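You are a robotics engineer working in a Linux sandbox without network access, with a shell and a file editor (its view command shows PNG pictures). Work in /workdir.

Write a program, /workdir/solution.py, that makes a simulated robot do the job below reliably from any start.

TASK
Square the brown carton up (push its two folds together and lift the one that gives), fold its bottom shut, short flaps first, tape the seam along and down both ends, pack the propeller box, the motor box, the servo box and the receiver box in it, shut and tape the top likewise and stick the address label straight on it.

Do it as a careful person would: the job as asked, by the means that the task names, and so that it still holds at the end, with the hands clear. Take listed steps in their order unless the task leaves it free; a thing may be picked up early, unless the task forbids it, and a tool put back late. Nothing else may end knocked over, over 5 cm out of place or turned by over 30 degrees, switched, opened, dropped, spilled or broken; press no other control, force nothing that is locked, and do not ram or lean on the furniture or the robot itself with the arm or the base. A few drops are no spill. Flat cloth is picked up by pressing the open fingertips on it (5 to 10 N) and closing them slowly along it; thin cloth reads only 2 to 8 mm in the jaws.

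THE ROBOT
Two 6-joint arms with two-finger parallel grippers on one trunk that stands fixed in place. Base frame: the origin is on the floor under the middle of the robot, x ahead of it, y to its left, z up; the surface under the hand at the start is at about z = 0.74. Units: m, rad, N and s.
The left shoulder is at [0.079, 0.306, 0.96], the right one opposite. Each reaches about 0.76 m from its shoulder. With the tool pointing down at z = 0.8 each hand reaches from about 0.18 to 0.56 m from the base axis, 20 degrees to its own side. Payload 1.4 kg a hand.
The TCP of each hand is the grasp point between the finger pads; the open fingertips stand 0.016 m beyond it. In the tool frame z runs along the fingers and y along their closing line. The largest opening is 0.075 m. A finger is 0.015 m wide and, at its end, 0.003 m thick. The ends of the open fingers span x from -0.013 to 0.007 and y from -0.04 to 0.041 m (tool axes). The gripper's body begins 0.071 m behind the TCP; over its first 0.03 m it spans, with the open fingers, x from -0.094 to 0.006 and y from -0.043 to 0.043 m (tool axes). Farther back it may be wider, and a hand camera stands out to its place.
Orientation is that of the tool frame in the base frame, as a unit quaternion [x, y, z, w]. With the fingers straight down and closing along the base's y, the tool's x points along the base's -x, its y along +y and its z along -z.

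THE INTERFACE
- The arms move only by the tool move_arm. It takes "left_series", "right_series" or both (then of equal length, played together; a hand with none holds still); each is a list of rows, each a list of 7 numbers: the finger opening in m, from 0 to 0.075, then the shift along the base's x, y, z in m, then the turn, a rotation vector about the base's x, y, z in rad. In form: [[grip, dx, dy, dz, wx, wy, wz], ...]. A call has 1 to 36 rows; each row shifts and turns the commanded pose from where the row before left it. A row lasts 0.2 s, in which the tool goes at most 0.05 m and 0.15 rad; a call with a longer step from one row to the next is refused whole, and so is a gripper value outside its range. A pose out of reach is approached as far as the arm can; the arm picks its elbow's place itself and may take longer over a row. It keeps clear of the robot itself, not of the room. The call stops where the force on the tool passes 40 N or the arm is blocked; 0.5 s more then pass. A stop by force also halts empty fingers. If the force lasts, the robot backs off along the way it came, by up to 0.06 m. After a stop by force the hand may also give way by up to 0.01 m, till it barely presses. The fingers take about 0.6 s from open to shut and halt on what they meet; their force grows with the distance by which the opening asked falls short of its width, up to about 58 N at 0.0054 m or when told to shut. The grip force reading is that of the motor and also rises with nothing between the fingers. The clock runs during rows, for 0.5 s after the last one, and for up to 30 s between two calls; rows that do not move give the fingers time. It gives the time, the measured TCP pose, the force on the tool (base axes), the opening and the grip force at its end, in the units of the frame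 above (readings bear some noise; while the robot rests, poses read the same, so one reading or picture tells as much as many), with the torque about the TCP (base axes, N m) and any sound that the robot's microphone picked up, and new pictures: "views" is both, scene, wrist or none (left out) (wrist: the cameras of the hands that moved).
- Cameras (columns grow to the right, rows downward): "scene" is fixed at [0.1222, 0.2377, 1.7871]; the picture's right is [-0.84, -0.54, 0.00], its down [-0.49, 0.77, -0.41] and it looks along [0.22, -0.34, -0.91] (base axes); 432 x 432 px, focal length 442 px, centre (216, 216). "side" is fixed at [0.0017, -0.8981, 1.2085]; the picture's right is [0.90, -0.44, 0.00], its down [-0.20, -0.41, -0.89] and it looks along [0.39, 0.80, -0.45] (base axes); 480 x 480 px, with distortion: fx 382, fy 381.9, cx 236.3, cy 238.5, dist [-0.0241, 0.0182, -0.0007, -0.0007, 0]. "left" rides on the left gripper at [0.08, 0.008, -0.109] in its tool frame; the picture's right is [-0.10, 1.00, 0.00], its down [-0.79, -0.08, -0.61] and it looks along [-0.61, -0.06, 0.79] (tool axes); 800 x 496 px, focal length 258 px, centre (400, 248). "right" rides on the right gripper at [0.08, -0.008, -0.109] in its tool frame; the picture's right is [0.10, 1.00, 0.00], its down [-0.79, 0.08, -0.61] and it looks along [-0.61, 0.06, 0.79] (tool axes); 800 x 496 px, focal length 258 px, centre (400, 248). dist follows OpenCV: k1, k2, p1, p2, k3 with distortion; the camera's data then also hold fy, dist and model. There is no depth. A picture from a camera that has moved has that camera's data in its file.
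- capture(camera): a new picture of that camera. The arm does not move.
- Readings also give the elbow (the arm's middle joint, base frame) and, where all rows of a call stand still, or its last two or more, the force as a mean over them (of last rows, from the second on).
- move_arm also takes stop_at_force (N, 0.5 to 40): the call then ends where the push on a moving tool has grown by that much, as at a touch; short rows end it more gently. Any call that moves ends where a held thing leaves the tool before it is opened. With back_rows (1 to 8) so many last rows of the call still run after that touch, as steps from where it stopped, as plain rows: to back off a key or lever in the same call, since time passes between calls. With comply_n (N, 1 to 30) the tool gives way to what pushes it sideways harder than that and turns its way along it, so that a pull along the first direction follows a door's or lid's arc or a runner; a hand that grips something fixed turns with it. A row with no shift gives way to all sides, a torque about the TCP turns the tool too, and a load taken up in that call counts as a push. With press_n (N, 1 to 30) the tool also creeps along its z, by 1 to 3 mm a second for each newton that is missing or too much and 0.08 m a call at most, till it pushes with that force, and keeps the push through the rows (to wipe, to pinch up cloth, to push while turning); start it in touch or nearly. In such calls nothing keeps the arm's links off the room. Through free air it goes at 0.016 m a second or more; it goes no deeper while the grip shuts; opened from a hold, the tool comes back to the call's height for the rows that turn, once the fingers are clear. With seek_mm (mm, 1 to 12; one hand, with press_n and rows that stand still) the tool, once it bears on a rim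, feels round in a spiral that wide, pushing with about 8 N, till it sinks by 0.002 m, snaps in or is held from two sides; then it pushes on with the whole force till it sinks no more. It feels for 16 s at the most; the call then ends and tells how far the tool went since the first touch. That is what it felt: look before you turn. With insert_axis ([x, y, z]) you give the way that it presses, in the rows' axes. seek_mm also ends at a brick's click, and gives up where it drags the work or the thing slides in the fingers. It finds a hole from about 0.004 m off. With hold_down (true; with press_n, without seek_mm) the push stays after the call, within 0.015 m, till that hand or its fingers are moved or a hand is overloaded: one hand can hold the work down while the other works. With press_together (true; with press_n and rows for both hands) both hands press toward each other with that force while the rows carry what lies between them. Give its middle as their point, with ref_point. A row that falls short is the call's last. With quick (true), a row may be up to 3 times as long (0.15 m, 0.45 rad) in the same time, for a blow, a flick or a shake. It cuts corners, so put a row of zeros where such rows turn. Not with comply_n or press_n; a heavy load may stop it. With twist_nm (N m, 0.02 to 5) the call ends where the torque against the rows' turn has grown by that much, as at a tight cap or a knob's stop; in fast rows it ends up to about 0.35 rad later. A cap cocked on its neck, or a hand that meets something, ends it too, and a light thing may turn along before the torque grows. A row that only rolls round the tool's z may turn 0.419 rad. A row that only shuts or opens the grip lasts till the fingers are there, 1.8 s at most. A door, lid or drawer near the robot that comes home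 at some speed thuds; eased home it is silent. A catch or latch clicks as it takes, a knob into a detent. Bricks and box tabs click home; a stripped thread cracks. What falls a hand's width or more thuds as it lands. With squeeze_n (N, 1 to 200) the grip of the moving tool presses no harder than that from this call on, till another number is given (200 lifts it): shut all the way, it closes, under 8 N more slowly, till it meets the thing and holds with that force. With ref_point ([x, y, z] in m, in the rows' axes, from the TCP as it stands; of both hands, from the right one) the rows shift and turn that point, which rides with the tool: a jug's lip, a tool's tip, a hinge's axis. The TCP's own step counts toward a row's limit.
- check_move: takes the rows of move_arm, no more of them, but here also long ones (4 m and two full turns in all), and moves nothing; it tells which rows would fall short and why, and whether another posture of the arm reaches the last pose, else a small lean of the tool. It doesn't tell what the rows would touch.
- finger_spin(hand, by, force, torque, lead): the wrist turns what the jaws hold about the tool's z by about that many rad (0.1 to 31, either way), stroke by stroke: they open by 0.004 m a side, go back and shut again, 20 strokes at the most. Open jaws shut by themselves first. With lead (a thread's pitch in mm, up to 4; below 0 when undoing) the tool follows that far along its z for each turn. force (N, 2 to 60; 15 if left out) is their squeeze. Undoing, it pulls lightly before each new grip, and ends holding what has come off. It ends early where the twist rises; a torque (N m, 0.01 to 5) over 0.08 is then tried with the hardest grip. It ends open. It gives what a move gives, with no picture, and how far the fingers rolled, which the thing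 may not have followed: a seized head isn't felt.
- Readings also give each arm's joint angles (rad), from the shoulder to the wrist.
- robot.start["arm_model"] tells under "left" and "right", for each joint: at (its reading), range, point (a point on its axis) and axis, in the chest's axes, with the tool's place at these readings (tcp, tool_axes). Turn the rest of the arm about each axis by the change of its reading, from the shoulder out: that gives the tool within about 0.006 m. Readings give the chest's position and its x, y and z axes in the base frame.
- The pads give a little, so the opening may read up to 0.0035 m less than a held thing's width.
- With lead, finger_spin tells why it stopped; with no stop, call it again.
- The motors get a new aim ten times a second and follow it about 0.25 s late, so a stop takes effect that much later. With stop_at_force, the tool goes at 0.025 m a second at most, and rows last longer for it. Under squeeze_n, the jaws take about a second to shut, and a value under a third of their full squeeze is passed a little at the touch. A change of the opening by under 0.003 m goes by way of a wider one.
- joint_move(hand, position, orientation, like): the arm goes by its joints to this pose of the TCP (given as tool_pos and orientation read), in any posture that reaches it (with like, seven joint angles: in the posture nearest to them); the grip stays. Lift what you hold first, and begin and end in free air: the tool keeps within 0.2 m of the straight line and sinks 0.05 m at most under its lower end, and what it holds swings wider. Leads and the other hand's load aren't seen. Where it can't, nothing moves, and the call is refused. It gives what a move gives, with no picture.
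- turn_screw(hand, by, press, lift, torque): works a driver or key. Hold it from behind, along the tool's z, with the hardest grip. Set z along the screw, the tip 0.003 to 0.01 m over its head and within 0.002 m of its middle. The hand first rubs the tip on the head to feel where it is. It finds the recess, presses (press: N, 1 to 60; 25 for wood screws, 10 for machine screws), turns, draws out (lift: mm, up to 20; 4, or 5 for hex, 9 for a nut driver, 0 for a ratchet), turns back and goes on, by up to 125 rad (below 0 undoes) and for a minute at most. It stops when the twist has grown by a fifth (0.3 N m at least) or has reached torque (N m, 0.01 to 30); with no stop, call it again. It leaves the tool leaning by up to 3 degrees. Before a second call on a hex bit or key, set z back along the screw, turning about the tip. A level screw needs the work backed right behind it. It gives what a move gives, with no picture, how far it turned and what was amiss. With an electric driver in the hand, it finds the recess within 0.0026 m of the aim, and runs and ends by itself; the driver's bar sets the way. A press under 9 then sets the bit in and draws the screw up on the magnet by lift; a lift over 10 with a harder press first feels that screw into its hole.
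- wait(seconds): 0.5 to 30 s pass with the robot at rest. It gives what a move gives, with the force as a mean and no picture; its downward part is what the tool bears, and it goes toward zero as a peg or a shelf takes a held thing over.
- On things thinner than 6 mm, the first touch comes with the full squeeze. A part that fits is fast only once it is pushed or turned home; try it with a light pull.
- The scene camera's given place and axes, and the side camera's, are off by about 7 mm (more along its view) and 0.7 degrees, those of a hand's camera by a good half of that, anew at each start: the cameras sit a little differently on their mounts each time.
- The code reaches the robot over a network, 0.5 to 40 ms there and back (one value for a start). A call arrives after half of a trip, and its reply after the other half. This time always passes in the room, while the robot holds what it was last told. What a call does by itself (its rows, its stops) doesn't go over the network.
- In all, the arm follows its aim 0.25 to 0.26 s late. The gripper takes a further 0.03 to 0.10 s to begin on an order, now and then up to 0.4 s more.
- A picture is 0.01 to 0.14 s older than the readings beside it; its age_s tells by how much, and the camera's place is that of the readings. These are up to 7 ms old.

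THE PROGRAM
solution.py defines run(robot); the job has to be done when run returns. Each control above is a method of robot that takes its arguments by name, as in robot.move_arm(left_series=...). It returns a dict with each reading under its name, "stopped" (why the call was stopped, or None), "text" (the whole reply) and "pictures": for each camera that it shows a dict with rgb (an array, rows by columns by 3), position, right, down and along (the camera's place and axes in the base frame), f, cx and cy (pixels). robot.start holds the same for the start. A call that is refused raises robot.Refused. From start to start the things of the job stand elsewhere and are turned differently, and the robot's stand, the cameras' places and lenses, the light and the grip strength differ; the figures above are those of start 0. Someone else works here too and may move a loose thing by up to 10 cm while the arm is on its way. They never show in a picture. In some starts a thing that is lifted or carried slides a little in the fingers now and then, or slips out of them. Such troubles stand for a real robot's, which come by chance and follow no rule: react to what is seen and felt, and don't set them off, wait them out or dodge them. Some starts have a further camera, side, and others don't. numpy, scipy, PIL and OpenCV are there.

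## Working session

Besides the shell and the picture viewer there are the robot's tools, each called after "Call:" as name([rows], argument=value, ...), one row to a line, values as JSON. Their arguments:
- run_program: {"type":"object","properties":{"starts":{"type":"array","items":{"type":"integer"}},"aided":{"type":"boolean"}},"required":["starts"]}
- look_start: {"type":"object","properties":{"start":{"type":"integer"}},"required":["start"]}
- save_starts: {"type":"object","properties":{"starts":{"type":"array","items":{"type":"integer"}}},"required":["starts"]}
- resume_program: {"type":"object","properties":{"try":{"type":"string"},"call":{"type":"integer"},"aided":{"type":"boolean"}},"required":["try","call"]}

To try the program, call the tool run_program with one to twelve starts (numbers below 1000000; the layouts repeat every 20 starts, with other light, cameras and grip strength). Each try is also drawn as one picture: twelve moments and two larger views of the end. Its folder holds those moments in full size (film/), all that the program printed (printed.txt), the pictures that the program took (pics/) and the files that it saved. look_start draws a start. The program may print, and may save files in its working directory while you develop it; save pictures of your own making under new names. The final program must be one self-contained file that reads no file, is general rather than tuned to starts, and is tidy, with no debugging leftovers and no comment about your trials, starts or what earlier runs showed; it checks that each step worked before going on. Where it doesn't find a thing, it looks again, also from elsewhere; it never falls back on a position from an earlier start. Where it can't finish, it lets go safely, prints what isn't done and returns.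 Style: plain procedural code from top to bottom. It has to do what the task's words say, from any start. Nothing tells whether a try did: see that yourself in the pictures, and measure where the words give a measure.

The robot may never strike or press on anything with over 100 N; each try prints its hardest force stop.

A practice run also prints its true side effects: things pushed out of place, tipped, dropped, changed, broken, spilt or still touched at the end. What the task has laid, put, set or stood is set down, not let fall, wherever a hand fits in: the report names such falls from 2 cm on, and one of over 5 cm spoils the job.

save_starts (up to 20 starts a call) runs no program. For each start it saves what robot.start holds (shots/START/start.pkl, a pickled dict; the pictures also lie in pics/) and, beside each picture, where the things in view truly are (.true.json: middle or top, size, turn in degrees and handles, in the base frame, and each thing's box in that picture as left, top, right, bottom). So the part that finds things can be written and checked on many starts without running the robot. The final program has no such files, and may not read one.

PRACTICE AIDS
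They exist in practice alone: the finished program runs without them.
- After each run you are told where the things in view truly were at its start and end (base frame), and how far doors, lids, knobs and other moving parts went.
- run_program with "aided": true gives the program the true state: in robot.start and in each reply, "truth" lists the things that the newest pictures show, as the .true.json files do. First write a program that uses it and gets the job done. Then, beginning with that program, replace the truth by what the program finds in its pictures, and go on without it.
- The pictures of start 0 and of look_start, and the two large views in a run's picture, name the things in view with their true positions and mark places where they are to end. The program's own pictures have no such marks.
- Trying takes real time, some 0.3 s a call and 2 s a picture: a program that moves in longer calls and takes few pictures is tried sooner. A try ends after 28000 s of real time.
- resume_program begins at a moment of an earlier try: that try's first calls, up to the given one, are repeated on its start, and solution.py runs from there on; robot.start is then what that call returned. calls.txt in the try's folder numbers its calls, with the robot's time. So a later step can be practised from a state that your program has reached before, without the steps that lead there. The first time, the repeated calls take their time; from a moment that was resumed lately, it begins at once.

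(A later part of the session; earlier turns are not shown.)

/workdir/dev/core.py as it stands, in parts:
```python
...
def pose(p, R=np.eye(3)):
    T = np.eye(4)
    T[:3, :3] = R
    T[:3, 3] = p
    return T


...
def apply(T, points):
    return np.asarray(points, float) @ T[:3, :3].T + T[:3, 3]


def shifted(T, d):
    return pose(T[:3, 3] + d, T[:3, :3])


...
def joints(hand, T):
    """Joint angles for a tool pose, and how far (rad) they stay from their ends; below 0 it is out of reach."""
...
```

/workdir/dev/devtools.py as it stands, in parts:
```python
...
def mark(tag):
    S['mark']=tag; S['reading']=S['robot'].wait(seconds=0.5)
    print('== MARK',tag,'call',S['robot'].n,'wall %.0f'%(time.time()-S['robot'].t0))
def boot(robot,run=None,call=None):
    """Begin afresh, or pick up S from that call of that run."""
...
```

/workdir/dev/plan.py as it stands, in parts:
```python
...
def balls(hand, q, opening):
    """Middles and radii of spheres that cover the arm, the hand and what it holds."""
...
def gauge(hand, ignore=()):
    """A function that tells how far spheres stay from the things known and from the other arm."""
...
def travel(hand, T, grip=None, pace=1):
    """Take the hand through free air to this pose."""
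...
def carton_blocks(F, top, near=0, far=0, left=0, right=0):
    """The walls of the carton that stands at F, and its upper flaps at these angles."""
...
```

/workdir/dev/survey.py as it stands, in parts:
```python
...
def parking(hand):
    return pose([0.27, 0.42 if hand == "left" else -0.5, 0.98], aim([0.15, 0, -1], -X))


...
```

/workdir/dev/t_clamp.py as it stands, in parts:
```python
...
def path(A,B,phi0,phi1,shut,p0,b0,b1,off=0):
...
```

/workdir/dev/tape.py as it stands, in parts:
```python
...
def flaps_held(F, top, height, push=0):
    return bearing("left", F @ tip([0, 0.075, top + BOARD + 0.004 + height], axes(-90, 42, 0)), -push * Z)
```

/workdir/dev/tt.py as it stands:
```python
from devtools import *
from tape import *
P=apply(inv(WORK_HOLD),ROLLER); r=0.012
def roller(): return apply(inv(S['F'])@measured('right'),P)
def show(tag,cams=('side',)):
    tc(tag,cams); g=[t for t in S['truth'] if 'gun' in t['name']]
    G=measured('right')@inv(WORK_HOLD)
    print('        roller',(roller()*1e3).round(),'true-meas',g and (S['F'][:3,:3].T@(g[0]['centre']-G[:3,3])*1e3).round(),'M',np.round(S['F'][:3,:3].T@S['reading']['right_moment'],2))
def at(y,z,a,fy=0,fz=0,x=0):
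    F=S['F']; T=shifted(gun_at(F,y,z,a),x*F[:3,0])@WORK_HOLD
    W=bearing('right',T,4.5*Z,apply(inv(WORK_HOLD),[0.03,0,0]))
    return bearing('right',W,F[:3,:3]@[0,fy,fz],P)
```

Call:
resume_program(try="033_start2", call=200, aided=true)

```text
start 2: the program ran to its end; ended at 298 s after 15 calls; force stops 0; side effects: parcel back bottom is still touched; parcel front bottom is still touched; parcel gun is still touched; picture: runs/036_start2/film.png
truly, at the start (base frame, m): brown carton middle [0.401, -0.038, 0.742], turned -103.0 degrees; propeller box middle [0.577, -0.165, 0.757], turned -105.0 degrees; brown carton inside top [0.357, -0.029, 0.828], turned -103.0 degrees; motor box middle [0.305, 0.18, 0.76], turned 82.0 degrees; servo box middle [0.456, 0.267, 0.758], turned -66.0 degrees; receiver box middle [0.465, 0.155, 0.753], turned 115.0 degrees; address label middle [0.581, 0.193, 0.815], turned -103.0 degrees; brown carton back bottom flap middle [0.272, -0.184, 0.752], turned to 0.0 degrees (shut 90.0, open 0.0); brown carton back wall middle [0.364, -0.204, 0.752], turned to 178.0 degrees (shut 90.0, open 0.0); brown carton front bottom flap middle [0.309, -0.018, 0.742], turned to 0.0 degrees (shut 90.0, open 0.0); brown carton right bottom flap middle [0.268, -0.219, 0.745], turned to -0.0 degrees (shut 90.0, open 0.0); brown carton left bottom flap middle [0.321, 0.016, 0.749], turned to 0.0 degrees (shut 90.0, open 0.0); brown carton right wall middle [0.356, -0.239, 0.745], turned to 2.0 degrees (shut 90.0, open 0.0); brown carton left wall middle [0.409, -0.004, 0.749], turned to 2.0 degrees (shut 90.0, open 0.0); brown carton back top flap middle [0.455, -0.225, 0.752], turned to 0.0 degrees (shut 90.0, open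 0.0); brown carton front top flap middle [0.493, -0.059, 0.742], turned to 0.0 degrees (shut 90.0, open 0.0)
truly, at the end (base frame, m): brown carton middle [0.276, -0.159, 0.876], turned -71.0 degrees; propeller box middle [0.577, -0.165, 0.757], turned -105.0 degrees; brown carton inside top [0.358, -0.13, 0.921], turned -71.0 degrees; motor box middle [0.305, 0.18, 0.76], turned 82.0 degrees; servo box middle [0.456, 0.267, 0.758], turned -66.0 degrees; receiver box middle [0.465, 0.155, 0.753], turned 115.0 degrees; address label middle [0.581, 0.193, 0.815], turned -103.0 degrees; brown carton left bottom flap middle [0.332, -0.06, 0.923], turned to 90.3 degrees (shut 90.0, open 0.0); red tape gun middle [0.437, -0.384, 0.978], turned 108.0 degrees; brown carton left wall middle [0.32, -0.018, 0.876], turned to 87.7 degrees (shut 90.0, open 0.0); brown carton front bottom flap middle [0.317, -0.145, 0.928], turned to 89.2 degrees (shut 90.0, open 0.0); brown carton back bottom flap middle [0.401, -0.123, 0.927], turned to 90.3 degrees (shut 90.0, open 0.0); brown carton back wall middle [0.442, -0.109, 0.876], turned to 92.3 degrees (shut 90.0, open 0.0); brown carton left top flap middle [0.32, -0.018, 0.786], turned to -0.0 degrees (shut 90.0, open 0.0); brown carton right bottom flap middle [0.386, -0.208, 0.922], turned to 91.8 degrees (shut 90.0, open 0.0); brown carton front top flap middle [0.275, -0.159, 0.783], turned to -1.6 degrees (shut 90.0, open 0.0)
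truly, parts that move: brown carton back bottom flap turns from 90 (shut) to 0 (open) degrees: 0 at the start, 0 to 90.3 on the way, 90.3 at the end; brown carton back wall turns from 90 (shut) to 0 (open) degrees: 178 at the start, 92.3 to 178 on the way, 92.3 at the end; brown carton front bottom flap turns from 90 (shut) to 0 (open) degrees: 0 at the start, 0 to 89.2 on the way, 89.2 at the end; brown carton right bottom flap turns from 90 (shut) to 0 (open) degrees: -0 at the start, -0 to 91.8 on the way, 91.8 at the end; brown carton left bottom flap turns from 90 (shut) to 0 (open) degrees: 0 at the start, 0 to 90.3 on the way, 90.3 at the end; brown carton right wall turns from 90 (shut) to 0 (open) degrees: 2 at the start, 2 to 87.7 on the way, 87.7 at the end; brown carton left wall turns from 90 (shut) to 0 (open) degrees: 2 at the start, 2 to 87.7 on the way, 87.7 at the end; brown carton back top flap turns from 90 (shut) to 0 (open) degrees: 0 at the start, 0 to 0 on the way, 0 at the end
```

```bash
cd /workdir; dev/V 4 400 side:220,150,440,340
```

```text
resumed; off by [array([-0.5, -0.3, -0.2]), array([-1.1,  0.7, -2.3])]
#201 t=289.5 R e=[ -4  -5 -14] a=3.8 F=[-2  1 -4] g=0.0219 
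       ready at [ 0.358 -0.134  0.136] yaw 18.1 phi 180.2 side 0.2 BB=90 BW=92 FB=89 FT=-2 LB=90 LW=88 RB=92
        roller [  -4. -168.  121.] true-meas [ 2. -5.  7.] M [-0.07  0.04 -0.05]
#203 t=290.9 R e=[ -5  -3 -12] a=2.9 F=[ 2  0 -5] g=0.0219 
       touch at [ 0.359 -0.134  0.136] yaw 18.3 phi 180.1 side 0.1 BB=90 BW=92 FB=89 LB=90 LW=88 RB=92 RW=88
        roller [  -7. -137.  124.] true-meas [ 2. -7.  6.] M [-0.05  0.03  0.05]
#205 t=292.1 R e=[ -1  -9 -11] a=3.5 F=[ 0  0 -6] g=0.0219 
       2 at [ 0.359 -0.134  0.136] yaw 18.3 phi 180.1 side 0.1 BB=90 BW=92 FB=89 LB=90 LW=88 RB=92 RW=88
        roller [  -6. -132.  132.] true-meas [ 1. -7.  6.] M [-0.34 -0.03 -0.01]
#207 t=293.3 R e=[  3 -13 -10] a=5.5 F=[ 1 -3 -7] g=0.0219 
       3.5 at [ 0.359 -0.134  0.136] yaw 18.1 phi 180.1 side 0.1 BB=90 BW=92 FB=89 LB=90 LW=88 RB=92 RW=88
        roller [  -6. -131.  137.] true-meas [ 1. -8.  6.] M [-0.55 -0.05 -0.04]
#209 t=294.6 R e=[  6 -18  -8] a=8.3 F=[ 1 -4 -6] g=0.0219  {'heard': 'rip'}
       5 at [ 0.359 -0.134  0.136] yaw 18.1 phi 180.1 side 0.1 BB=90 BW=92 FB=89 LB=90 LW=88 RB=92 RW=88
        roller [  -6. -130.  143.] true-meas [ 1. -9.  6.] M [-0.67 -0.04 -0.01]
#211 t=295.8 R e=[  9 -23  -9] a=10.9 F=[ 3 -5 -6] g=0.0219  {'heard': 'rip'}
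       6.5 at [ 0.359 -0.134  0.136] yaw 18.1 phi 180.1 side 0.1 BB=90 BW=92 FB=89 LB=90 LW=88 RB=92 RW=88
        roller [  -7. -129.  146.] true-meas [ 2. -9.  6.] M [-0.88 -0.07  0.  ]
#213 t=297.0 R e=[ 12 -28  -7] a=13.5 F=[ 2 -7 -7] g=0.022 
       8 at [ 0.359 -0.134  0.136] yaw 17.9 phi 180.2 side 0.1 BB=90 BW=92 FB=89 FT=-2 LB=90 LW=88 RB=92
        roller [  -8. -128.  153.] true-meas [  2. -10.   7.] M [-1.1  -0.06  0.02]
#215 t=298.1 
== MARK mid call 215 wall 23
(1600, 690)
```

View /workdir/tmp/m.png

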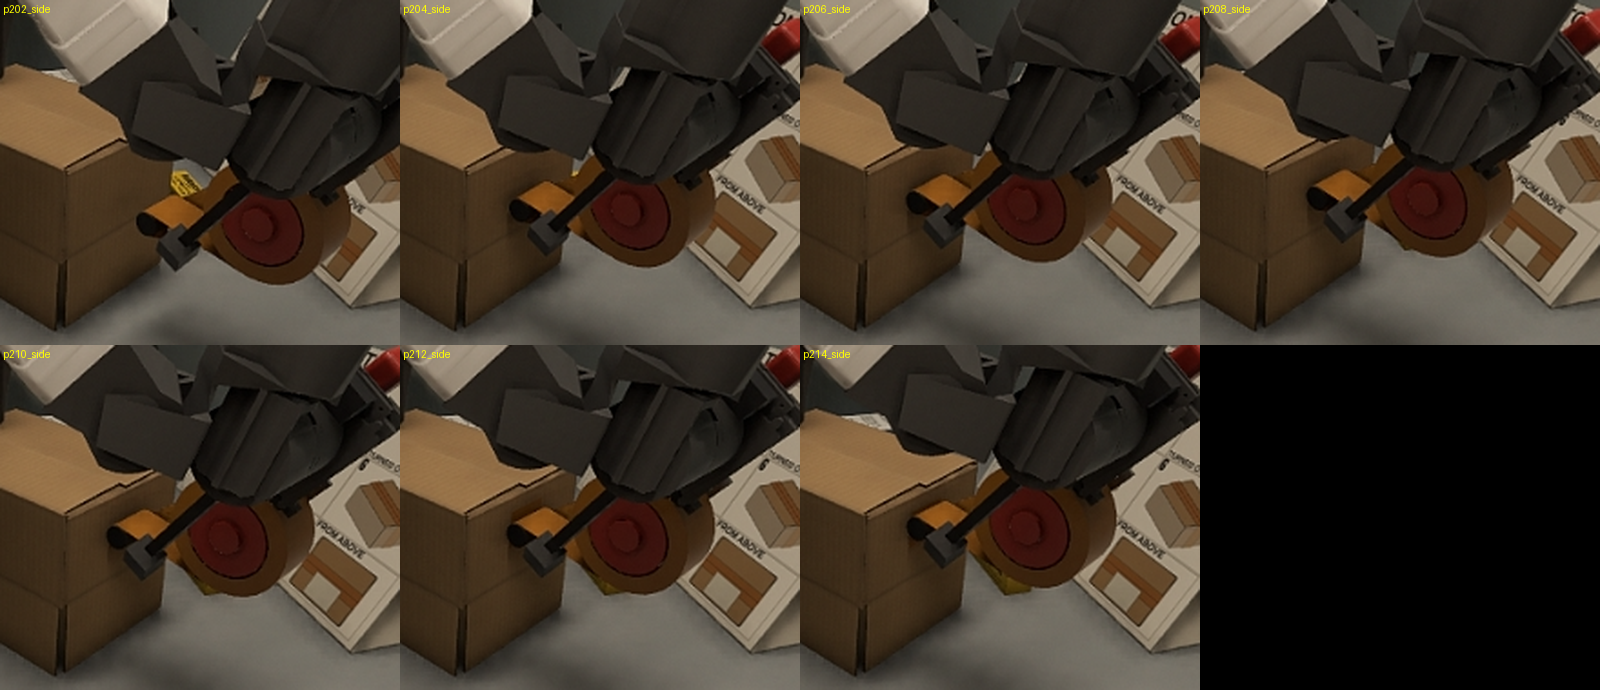

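```bash
cd /workdir; cat > solution.py <<'E'
import sys; sys.path.insert(0,'/workdir/dev')
from tt import *
def run(robot):
    boot(robot,'036',215); top=0.1863; F=S['F']; up=top+BOARD
    go('right',at(-END-r,up,115,7),at(-END-r*.7,up+r*.7,105,5,-5),at(-END,up+r,95,2,-8),at(-END+0.03,up+r,80,2,-9),speed=0.04); show('over')
    go('right',at(-0.03,up+r,75,2,-9),speed=0.04); show('top')
    go('left',flaps_held(F,top,0.02),shifted(flaps_held(F,top,0.05),0.12*F[:3,1]),speed=0.1); travel('left',parking('left')); 
    go('right',at(0.03,up+r,70,2,-9),at(END-0.015,up+r,55,2,-9),speed=0.04); show('end',('side','scene'))
    mark('top done')
    go('right',at(END,up+r,45,2,-8),at(END+r*.7,up+r*.7,35,0,-4),at(END+r,up,25,-1,-2),speed=0.04); show('edge',('side','scene'))
    go('right',at(END+r,up-0.06,20,-1,-2),speed=0.03); show('down',('side','scene','left'))
    mark('down')
E
python3 dev/dry.py 036 215
```

```text
dry run ok, t = 324.4
```

Call:
resume_program(try="036_start2", call=215, aided=true)

```text
start 2: the program ran to its end; ended at 327 s after 18 calls; force stops 0; side effects: parcel gun is still touched; picture: runs/037_start2/film.png
truly, at the start (base frame, m): brown carton middle [0.401, -0.038, 0.742], turned -103.0 degrees; propeller box middle [0.577, -0.165, 0.757], turned -105.0 degrees; brown carton inside top [0.357, -0.029, 0.828], turned -103.0 degrees; motor box middle [0.305, 0.18, 0.76], turned 82.0 degrees; servo box middle [0.456, 0.267, 0.758], turned -66.0 degrees; receiver box middle [0.465, 0.155, 0.753], turned 115.0 degrees; address label middle [0.581, 0.193, 0.815], turned -103.0 degrees; brown carton back bottom flap middle [0.272, -0.184, 0.752], turned to 0.0 degrees (shut 90.0, open 0.0); brown carton back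 wall middle [0.364, -0.204, 0.752], turned to 178.0 degrees (shut 90.0, open 0.0); brown carton front bottom flap middle [0.309, -0.018, 0.742], turned to 0.0 degrees (shut 90.0, open 0.0); brown carton right bottom flap middle [0.268, -0.219, 0.745], turned to -0.0 degrees (shut 90.0, open 0.0); brown carton left bottom flap middle [0.321, 0.016, 0.749], turned to 0.0 degrees (shut 90.0, open 0.0); brown carton right wall middle [0.356, -0.239, 0.745], turned to 2.0 degrees (shut 90.0, open 0.0); brown carton left wall middle [0.409, -0.004, 0.749], turned to 2.0 degrees (shut 90.0, open 0.0); brown carton back top flap middle [0.455, -0.225, 0.752], turned to 0.0 degrees (shut 90.0, open 0.0); brown carton front top flap middle [0.493, -0.059, 0.742], turned to 0.0 degrees (shut 90.0, open 0.0)
truly, at the end (base frame, m): brown carton middle [0.275, -0.159, 0.876], turned -71.0 degrees; propeller box middle [0.577, -0.165, 0.757], turned -105.0 degrees; brown carton inside top [0.358, -0.131, 0.921], turned -71.0 degrees; motor box middle [0.305, 0.18, 0.76], turned 82.0 degrees; servo box middle [0.456, 0.267, 0.758], turned -66.0 degrees; receiver box middle [0.465, 0.155, 0.753], turned 115.0 degrees; address label middle [0.581, 0.193, 0.815], turned -103.0 degrees; red tape gun middle [0.278, 0.108, 0.969], turned -71.0 degrees; brown carton left wall middle [0.319, -0.018, 0.876], turned to 87.7 degrees (shut 90.0, open 0.0); brown carton left bottom flap middle [0.332, -0.06, 0.923], turned to 90.4 degrees (shut 90.0, open 0.0); brown carton left top flap middle [0.319, -0.018, 0.787], turned to -0.0 degrees (shut 90.0, open 0.0); brown carton front bottom flap middle [0.316, -0.145, 0.927], turned to 90.3 degrees (shut 90.0, open 0.0); brown carton back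 bottom flap middle [0.401, -0.123, 0.927], turned to 90.3 degrees (shut 90.0, open 0.0); brown carton back wall middle [0.442, -0.109, 0.876], turned to 92.3 degrees (shut 90.0, open 0.0); brown carton front top flap middle [0.274, -0.159, 0.783], turned to -1.3 degrees (shut 90.0, open 0.0); brown carton back top flap middle [0.441, -0.109, 0.783], turned to 1.6 degrees (shut 90.0, open 0.0)
truly, parts that move: brown carton back bottom flap turns from 90 (shut) to 0 (open) degrees: 0 at the start, 0 to 90.3 on the way, 90.3 at the end; brown carton back wall turns from 90 (shut) to 0 (open) degrees: 178 at the start, 92.3 to 178 on the way, 92.3 at the end; brown carton front bottom flap turns from 90 (shut) to 0 (open) degrees: 0 at the start, 0 to 90.3 on the way, 90.3 at the end; brown carton right bottom flap turns from 90 (shut) to 0 (open) degrees: -0 at the start, -0 to 91.8 on the way, 91.8 at the end; brown carton left bottom flap turns from 90 (shut) to 0 (open) degrees: 0 at the start, 0 to 90.4 on the way, 90.4 at the end; brown carton right wall turns from 90 (shut) to 0 (open) degrees: 2 at the start, 2 to 87.7 on the way, 87.7 at the end; brown carton left wall turns from 90 (shut) to 0 (open) degrees: 2 at the start, 2 to 87.7 on the way, 87.7 at the end; brown carton back top flap turns from 90 (shut) to 0 (open) degrees: 0 at the start, 0 to 1.6 on the way, 1.6 at the end
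```

```bash
cd /workdir; dev/V 3 520 all
```

```text
resumed; off by [array([0., 0., 0.]), array([0. , 0. , 0.2])]
#216 t=304.1 R e=[ 5  1 20] a=5.0 F=[2 0 6] g=0.0219  {'heard': 'rip, rip'}
       over at [ 0.362 -0.133  0.136] yaw 17.9 phi 180.2 side 0.1 BB=90 BW=92 FB=90 FT=-4 LB=90 LW=88 RB=92
        roller [-12. -73. 191.] true-meas [ 1.  0. 13.] M [ 0.22 -0.09  0.08]
#218 t=306.7 R e=[ 2  0 14] a=3.8 F=[ 0 -1  4] g=0.0219  {'heard': 'rip'}
       top at [ 0.362 -0.133  0.136] yaw 17.9 phi 180.2 side 0.1 BB=90 BW=92 FB=90 FT=-4 LB=90 LW=88 RB=92
        roller [-11. -21. 190.] true-meas [ 1.  0. 13.] M [-0.03 -0.    0.06]
#220 t=309.5 L e=[ 6 -2  1] a=1.1 F=[ 2 -2  2] g=0.0601 
#221 t=312.3 L e=[ 5 -2 -2] a=1.8 F=[-3 -2 -2] g=0.0601 
#222 t=318.2 R e=[-3 -3 -8] a=1.6 F=[ 0 -2 -6] g=0.0219  {'heard': 'rip, rip, rip, rip'}
       end at [ 0.358 -0.134  0.136] yaw 18.0 phi 180.2 side 0.2 BB=90 BW=92 FB=90 LB=90 LW=88 RB=92
        roller [ -4. 139. 182.] true-meas [1. 6. 9.] M [ 0.18  0.03 -0.03]
#225 t=319.4 
== MARK top done call 225 wall 37
#226 t=322.9 R e=[-2  1 -8] a=2.0 F=[ 0 -4 -4] g=0.0219 
       edge at [ 0.358 -0.134  0.136] yaw 18.0 phi 180.2 side 0.2 BB=90 BW=92 FB=90 LB=90 LW=88 RB=92
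        roller [ -3. 134. 186.] true-meas [ 1. 12.  7.] M [0.29 0.02 0.02]
#229 t=326.2 R e=[-2 -1 -5] a=2.3 F=[ 0 -2 -3] g=0.0219 
       down at [ 0.358 -0.134  0.136] yaw 17.5 phi 180.0 side 0.0 BB=90 BT=2 BW=92 FB=90 LB=90 LW=88
        roller [ -3. 134. 126.] true-meas [ 2. 10.  4.] M [0.26 0.02 0.02]
#233 t=327.4 
== MARK down call 233 wall 50
(1560, 1560)
```

View /workdir/tmp/m.png

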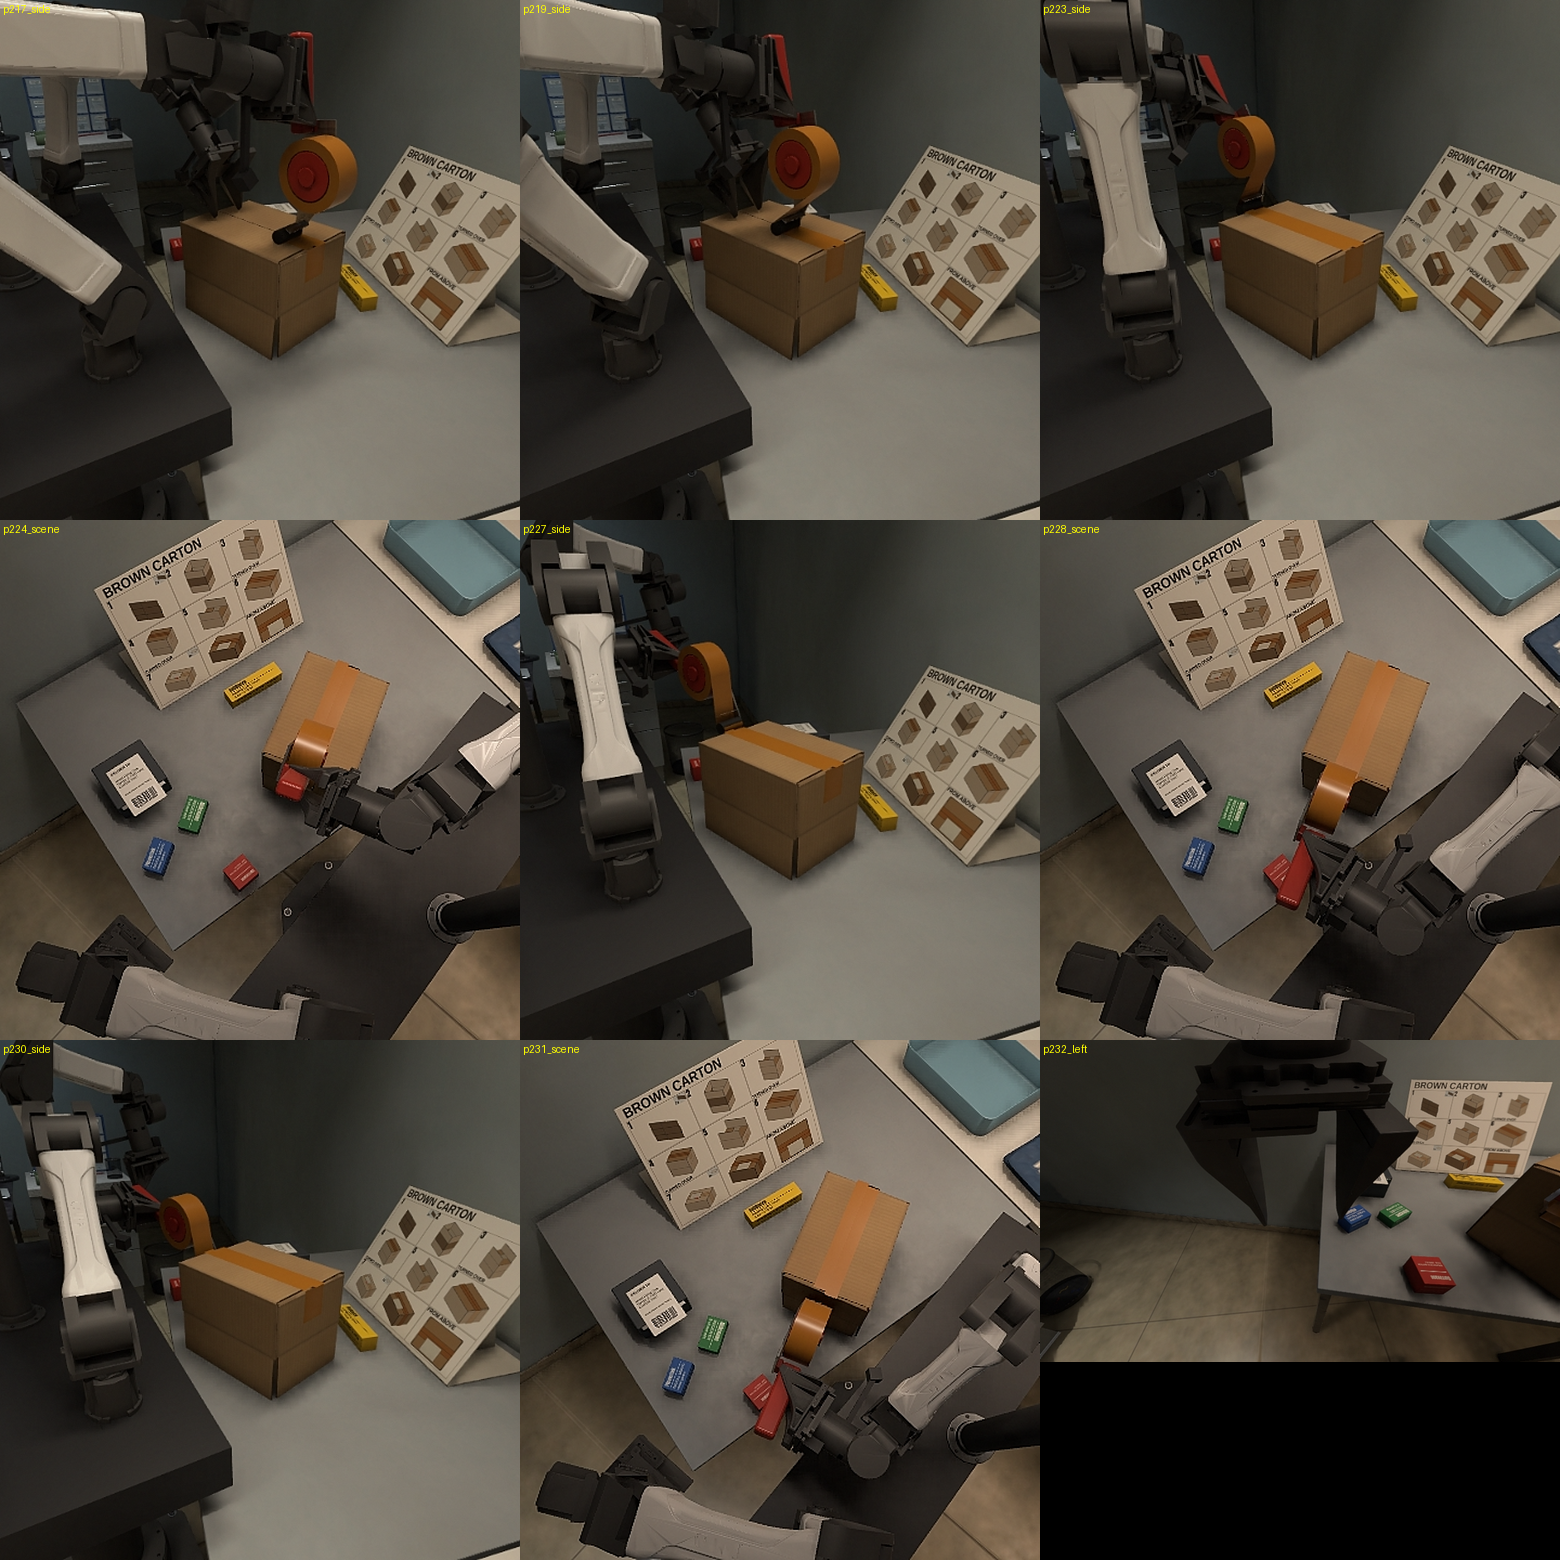

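```bash
cd /workdir; cat > solution.py <<'E'
import sys; sys.path.insert(0,'/workdir/dev')
from tt import *
def spy(point,d):
    best=None
    for roll in range(0,360,15):
        T=pose(point+d,aim(-d,Y)@rot(Z,roll)@rot(X,-15))@inv(S['mount']['left']); q,room=joints('left',T)
        c=gauge('left')(*balls('left',q,0.075)).min()
        sc=min(room,0.2)+min(c,0.04)*5
        if best is None or sc>best[0]: best=(sc,T)
    travel('left',best[1],0.075)
def run(robot):
    boot(robot,'037',233); top=0.1863; F=S['F']; up=top+BOARD
    S['world']['carton']=carton_blocks(F,top,90,90,90,90)
    spy(apply(F,[0,END,up-0.03]),F[:3,:3]@[0.1,0.2,0.05]); show('spy',('left',))
    mark('spy')
    go('right',at(END+r+0.03,up-0.06,20),speed=0.03); show('off',('left',))
E
python3 dev/dry.py 037 233; python3 dev/mont.py 37 3 600 223:140,110,270,220 227:130,110,260,220 230:100,130,230,240
```

```text
dry run ok, t = 332.0
(1800, 507)
```

View /workdir/tmp/m.png

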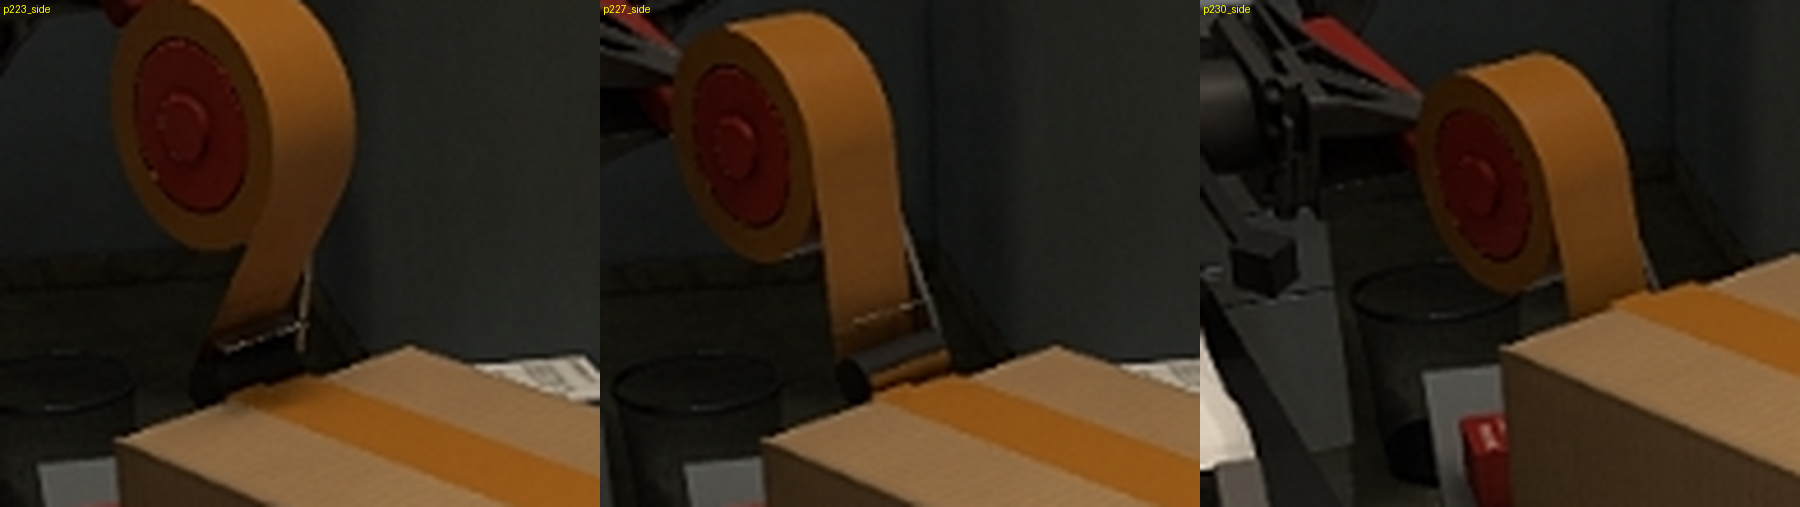

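Call:
resume_program(try="037_start2", call=233, aided=true)

```text
start 2: the program ran to its end; ended at 334 s after 5 calls; force stops 0; side effects: parcel gun is still touched; picture: runs/038_start2/film.png
truly, at the start (base frame, m): brown carton middle [0.401, -0.038, 0.742], turned -103.0 degrees; propeller box middle [0.577, -0.165, 0.757], turned -105.0 degrees; brown carton inside top [0.357, -0.029, 0.828], turned -103.0 degrees; motor box middle [0.305, 0.18, 0.76], turned 82.0 degrees; servo box middle [0.456, 0.267, 0.758], turned -66.0 degrees; receiver box middle [0.465, 0.155, 0.753], turned 115.0 degrees; address label middle [0.581, 0.193, 0.815], turned -103.0 degrees; brown carton back bottom flap middle [0.272, -0.184, 0.752], turned to 0.0 degrees (shut 90.0, open 0.0); brown carton back wall middle [0.364, -0.204, 0.752], turned to 178.0 degrees (shut 90.0, open 0.0); brown carton front bottom flap middle [0.309, -0.018, 0.742], turned to 0.0 degrees (shut 90.0, open 0.0); brown carton right bottom flap middle [0.268, -0.219, 0.745], turned to -0.0 degrees (shut 90.0, open 0.0); brown carton left bottom flap middle [0.321, 0.016, 0.749], turned to 0.0 degrees (shut 90.0, open 0.0); brown carton right wall middle [0.356, -0.239, 0.745], turned to 2.0 degrees (shut 90.0, open 0.0); brown carton left wall middle [0.409, -0.004, 0.749], turned to 2.0 degrees (shut 90.0, open 0.0); brown carton back top flap middle [0.455, -0.225, 0.752], turned to 0.0 degrees (shut 90.0, open 0.0); brown carton front top flap middle [0.493, -0.059, 0.742], turned to 0.0 degrees (shut 90.0, open 0.0)
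truly, at the end (base frame, m): brown carton middle [0.277, -0.168, 0.876], turned -71.0 degrees; propeller box middle [0.577, -0.165, 0.757], turned -105.0 degrees; brown carton inside top [0.359, -0.139, 0.921], turned -71.0 degrees; motor box middle [0.305, 0.18, 0.76], turned 82.0 degrees; servo box middle [0.456, 0.267, 0.758], turned -66.0 degrees; receiver box middle [0.465, 0.155, 0.753], turned 115.0 degrees; address label middle [0.581, 0.193, 0.815], turned -103.0 degrees; red tape gun middle [0.264, 0.121, 0.973], turned -73.0 degrees; brown carton left wall middle [0.321, -0.027, 0.876], turned to 87.7 degrees (shut 90.0, open 0.0); brown carton left bottom flap middle [0.333, -0.069, 0.923], turned to 90.4 degrees (shut 90.0, open 0.0); brown carton left top flap middle [0.321, -0.027, 0.787], turned to -0.0 degrees (shut 90.0, open 0.0); brown carton back bottom flap middle [0.403, -0.131, 0.927], turned to 90.3 degrees (shut 90.0, open 0.0); brown carton back wall middle [0.443, -0.117, 0.876], turned to 92.3 degrees (shut 90.0, open 0.0); brown carton front bottom flap middle [0.318, -0.154, 0.927], turned to 90.3 degrees (shut 90.0, open 0.0); brown carton back top flap middle [0.443, -0.117, 0.783], turned to 1.2 degrees (shut 90.0, open 0.0); brown carton right bottom flap middle [0.388, -0.216, 0.922], turned to 91.8 degrees (shut 90.0, open 0.0)
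truly, parts that move: brown carton back bottom flap turns from 90 (shut) to 0 (open) degrees: 0 at the start, 0 to 90.3 on the way, 90.3 at the end; brown carton back wall turns from 90 (shut) to 0 (open) degrees: 178 at the start, 92.3 to 178 on the way, 92.3 at the end; brown carton front bottom flap turns from 90 (shut) to 0 (open) degrees: 0 at the start, 0 to 90.3 on the way, 90.3 at the end; brown carton right bottom flap turns from 90 (shut) to 0 (open) degrees: -0 at the start, -0 to 91.8 on the way, 91.8 at the end; brown carton left bottom flap turns from 90 (shut) to 0 (open) degrees: 0 at the start, 0 to 90.4 on the way, 90.4 at the end; brown carton right wall turns from 90 (shut) to 0 (open) degrees: 2 at the start, 2 to 87.7 on the way, 87.7 at the end; brown carton left wall turns from 90 (shut) to 0 (open) degrees: 2 at the start, 2 to 87.7 on the way, 87.7 at the end; brown carton back top flap turns from 90 (shut) to 0 (open) degrees: 0 at the start, 0 to 1.2 on the way, 1.2 at the end
```

```bash
cd /workdir; dev/V 2 800 left
```

```text
resumed; off by [array([-0.5,  0.3,  0.2]), array([-0.3,  0.6,  0.7])]
#234 t=330.6 L e=[ 5  3 -5] a=1.5 F=[-1  2 -2] g=0.0749 
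       spy at [ 0.36  -0.143  0.136] yaw 18.1 phi 180.1 side -0.0 BB=90 BW=92 FB=90 LB=90 LW=88 RB=92
        roller [-13. 128. 128.] true-meas [-0.  4.  1.] M [ 0.37 -0.04 -0.13]
#236 t=331.8 
== MARK spy call 236 wall 6
#237 t=333.8 R e=[ -3 -10  -2] a=4.3 F=[-2 -7 -4] g=0.0219 
       off at [ 0.36  -0.143  0.136] yaw 18.1 phi 180.1 side -0.0 BB=90 BW=92 FB=90 LB=90 LW=88 RB=92
        roller [-15. 153. 138.] true-meas [-0.  4.  0.] M [ 0.29 -0.   -0.41]
(1600, 496)
```

View /workdir/tmp/m.png

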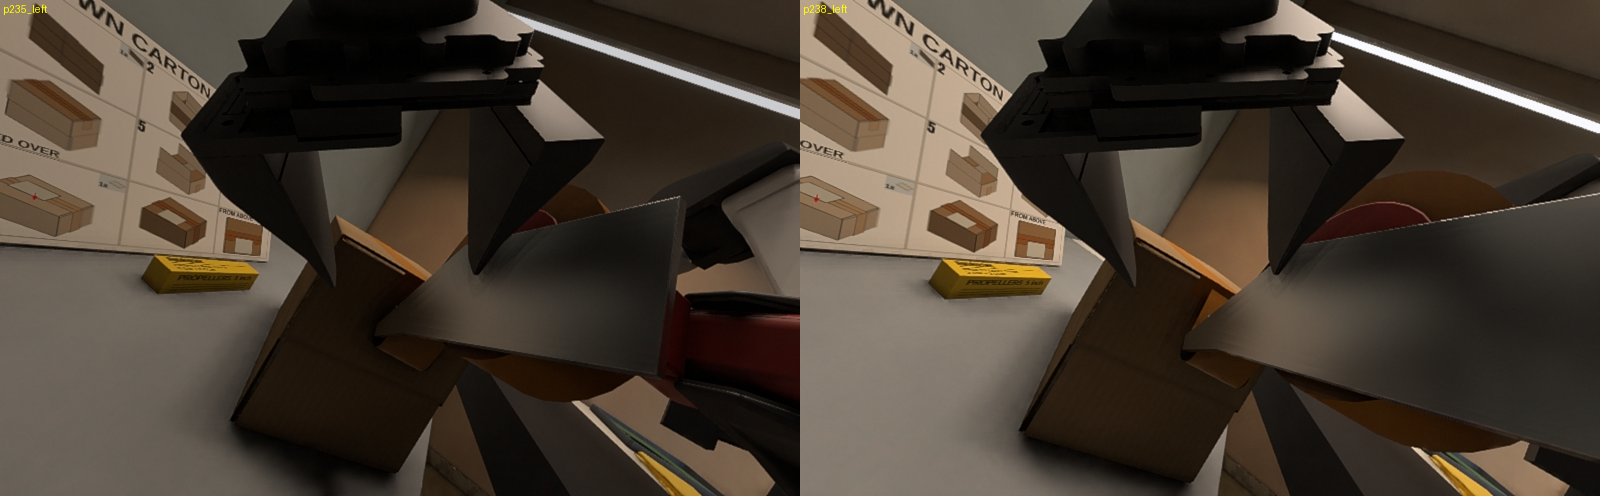

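```bash
cd /workdir; cat >> dev/tt.py <<'E'
def spy(point,d):
    best=None
    for roll in range(0,360,15):
        T=pose(point+d,aim(-d,Y)@rot(Z,roll)@rot(X,-15))@inv(S['mount']['left']); q,room=joints('left',T)
        c=gauge('left')(*balls('left',q,0.075)).min()
        sc=min(room,0.15)+min(c,0.06)*5
        if best is None or sc>best[0]: best=(sc,T)
    print('spy',best[0]); travel('left',best[1],0.075)
E
cat > solution.py <<'E'
import sys; sys.path.insert(0,'/workdir/dev')
from tt import *
def run(robot):
    boot(robot,'037',233); top=0.1863; F=S['F']; up=top+BOARD
    S['world']['carton']=carton_blocks(F,top,90,90,90,90)
    spy(apply(F,[0,END,up-0.03]),F[:3,:3]@[0.17,0.24,0.06]); show('spy',('left',))
    mark('spy')
    for a in (50,65,80,95):
        go('right',at(END+0.035,up-0.065,a),speed=0.05,spin=0.4); show(a,('left',))
    go('right',at(END+0.05,up-0.075,95),speed=0.05,spin=0.4); show('off',('left',))
    mark('cut')
E
python3 dev/dry.py 037 233 && cat tmp/dry/log.txt | grep spy
```

```text
dry run ok, t = 338.8
spy 0.29117571393469
       spy at [ 0.358 -0.134  0.136] yaw 17.5 phi 180.0 side 0.0 BB=90 BT=2 BW=92 FB=90 LB=90 LW=88
== MARK spy call 236 wall 0
```

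Call:
resume_program(try="037_start2", call=233, aided=true)

```text
start 2: the program ran to its end; ended at 342 s after 14 calls; force stops 0; side effects: parcel gun is still touched; picture: runs/039_start2/film.png
truly, at the start (base frame, m): brown carton middle [0.401, -0.038, 0.742], turned -103.0 degrees; propeller box middle [0.577, -0.165, 0.757], turned -105.0 degrees; brown carton inside top [0.357, -0.029, 0.828], turned -103.0 degrees; motor box middle [0.305, 0.18, 0.76], turned 82.0 degrees; servo box middle [0.456, 0.267, 0.758], turned -66.0 degrees; receiver box middle [0.465, 0.155, 0.753], turned 115.0 degrees; address label middle [0.581, 0.193, 0.815], turned -103.0 degrees; brown carton back bottom flap middle [0.272, -0.184, 0.752], turned to 0.0 degrees (shut 90.0, open 0.0); brown carton back wall middle [0.364, -0.204, 0.752], turned to 178.0 degrees (shut 90.0, open 0.0); brown carton front bottom flap middle [0.309, -0.018, 0.742], turned to 0.0 degrees (shut 90.0, open 0.0); brown carton right bottom flap middle [0.268, -0.219, 0.745], turned to -0.0 degrees (shut 90.0, open 0.0); brown carton left bottom flap middle [0.321, 0.016, 0.749], turned to 0.0 degrees (shut 90.0, open 0.0); brown carton right wall middle [0.356, -0.239, 0.745], turned to 2.0 degrees (shut 90.0, open 0.0); brown carton left wall middle [0.409, -0.004, 0.749], turned to 2.0 degrees (shut 90.0, open 0.0); brown carton back top flap middle [0.455, -0.225, 0.752], turned to 0.0 degrees (shut 90.0, open 0.0); brown carton front top flap middle [0.493, -0.059, 0.742], turned to 0.0 degrees (shut 90.0, open 0.0)
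truly, at the end (base frame, m): brown carton middle [0.298, -0.218, 0.876], turned -70.0 degrees; propeller box middle [0.577, -0.165, 0.757], turned -105.0 degrees; brown carton inside top [0.38, -0.188, 0.921], turned -70.0 degrees; motor box middle [0.305, 0.18, 0.76], turned 82.0 degrees; servo box middle [0.456, 0.267, 0.758], turned -66.0 degrees; address label middle [0.581, 0.193, 0.815], turned -103.0 degrees; red tape gun middle [0.323, -0.03, 0.995], turned 83.0 degrees; brown carton left bottom flap middle [0.352, -0.118, 0.923], turned to 90.0 degrees (shut 90.0, open 0.0); brown carton left wall middle [0.339, -0.077, 0.876], turned to 87.7 degrees (shut 90.0, open 0.0); brown carton front bottom flap middle [0.339, -0.204, 0.927], turned to 90.3 degrees (shut 90.0, open 0.0); brown carton back bottom flap middle [0.423, -0.18, 0.927], turned to 90.2 degrees (shut 90.0, open 0.0); brown carton left top flap middle [0.339, -0.077, 0.787], turned to -0.0 degrees (shut 90.0, open 0.0); brown carton back wall middle [0.463, -0.165, 0.876], turned to 92.3 degrees (shut 90.0, open 0.0); brown carton right bottom flap middle [0.409, -0.265, 0.922], turned to 91.8 degrees (shut 90.0, open 0.0); label feeder middle [0.607, 0.187, 0.777], turned -103.0 degrees; brown carton front top flap middle [0.298, -0.219, 0.783], turned to -0.6 degrees (shut 90.0, open 0.0)
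truly, parts that move: brown carton back bottom flap turns from 90 (shut) to 0 (open) degrees: 0 at the start, 0 to 90.3 on the way, 90.2 at the end; brown carton back wall turns from 90 (shut) to 0 (open) degrees: 178 at the start, 92.3 to 178 on the way, 92.3 at the end; brown carton front bottom flap turns from 90 (shut) to 0 (open) degrees: 0 at the start, 0 to 90.3 on the way, 90.3 at the end; brown carton right bottom flap turns from 90 (shut) to 0 (open) degrees: -0 at the start, -0 to 91.8 on the way, 91.8 at the end; brown carton left bottom flap turns from 90 (shut) to 0 (open) degrees: 0 at the start, 0 to 90.4 on the way, 90 at the end; brown carton right wall turns from 90 (shut) to 0 (open) degrees: 2 at the start, 2 to 2 on the way, 2 at the end; brown carton left wall turns from 90 (shut) to 0 (open) degrees: 2 at the start, 2 to 87.7 on the way, 87.7 at the end; brown carton back top flap turns from 90 (shut) to 0 (open) degrees: 0 at the start, 0 to 1.2 on the way, 1.2 at the end
```

```bash
cd /workdir; dev/V 3 560 left:230,130,580,450
```

```text
resumed; off by [array([-0.5,  0.3,  0.2]), array([-0.3,  0.6,  0.7])]
spy 0.29117571393469
#234 t=331.4 L e=[ 2  2 -2] a=1.0 F=[-2  0 -1] g=0.0751 
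       spy at [ 0.359 -0.142  0.136] yaw 17.6 phi 180.0 side -0.1 BB=90 BW=92 FB=90 LB=90 LW=88
        roller [ -3. 135. 126.] true-meas [1. 5. 2.] M [0.33 0.04 0.01]
#236 t=332.6 
== MARK spy call 236 wall 7
#237 t=335.0 R e=[-2  0 -7] a=1.0 F=[ 0  4 -4] g=0.0219 
       50 at [ 0.359 -0.142  0.136] yaw 17.6 phi 180.0 side -0.1 BB=90 BW=92 FB=90 LB=90 LW=88
        roller [ -1. 153. 129.] true-meas [0. 5. 2.] M [ 0.27 -0.05 -0.06]
#239 t=336.7 R e=[-3 -2 -7] a=1.6 F=[ 0  3 -4] g=0.0219 
       65 at [ 0.36  -0.141  0.136] yaw 18.1 phi 180.2 side 0.0 BB=90 BW=92 FB=90 LB=90 LW=88 RB=92
        roller [  0. 154. 129.] true-meas [0. 3. 3.] M [ 0.22 -0.02 -0.05]
#241 t=338.4 R e=[-3 -4 -7] a=2.7 F=[ 0  3 -3] g=0.0219 
       80 at [ 0.365 -0.155  0.136] yaw 18.7 phi 180.2 side 0.1 BB=90 BW=92 FB=90 LB=90 LW=88 RB=92
        roller [  4. 156. 132.] true-meas [0. 1. 2.] M [ 0.17 -0.01 -0.03]
#243 t=340.2 R e=[-3 -5 -9] a=3.7 F=[ 0  3 -2] g=0.0219  {'heard': 'snap'}
       95 at [ 0.38  -0.19   0.136] yaw 19.4 phi 180.2 side 0.0 BB=90 BW=92 FB=90 LB=90 LW=88 RB=92
        roller [  6. 160. 137.] true-meas [-1. -0.  1.] M [ 0.05 -0.02 -0.07]
#245 t=341.3 R e=[ -6  -4 -14] a=4.6 F=[ 0  0 -2] g=0.0219 
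       off at [ 0.38  -0.192  0.136] yaw 19.2 phi 180.2 side 0.1 BB=90 BW=92 FB=90 LB=90 LW=88 RB=92
        roller [ -1. 175. 120.] true-meas [ 0. -2.  2.] M [0.06 0.05 0.04]
#247 t=342.4 
== MARK cut call 247 wall 27
(1680, 1024)
```

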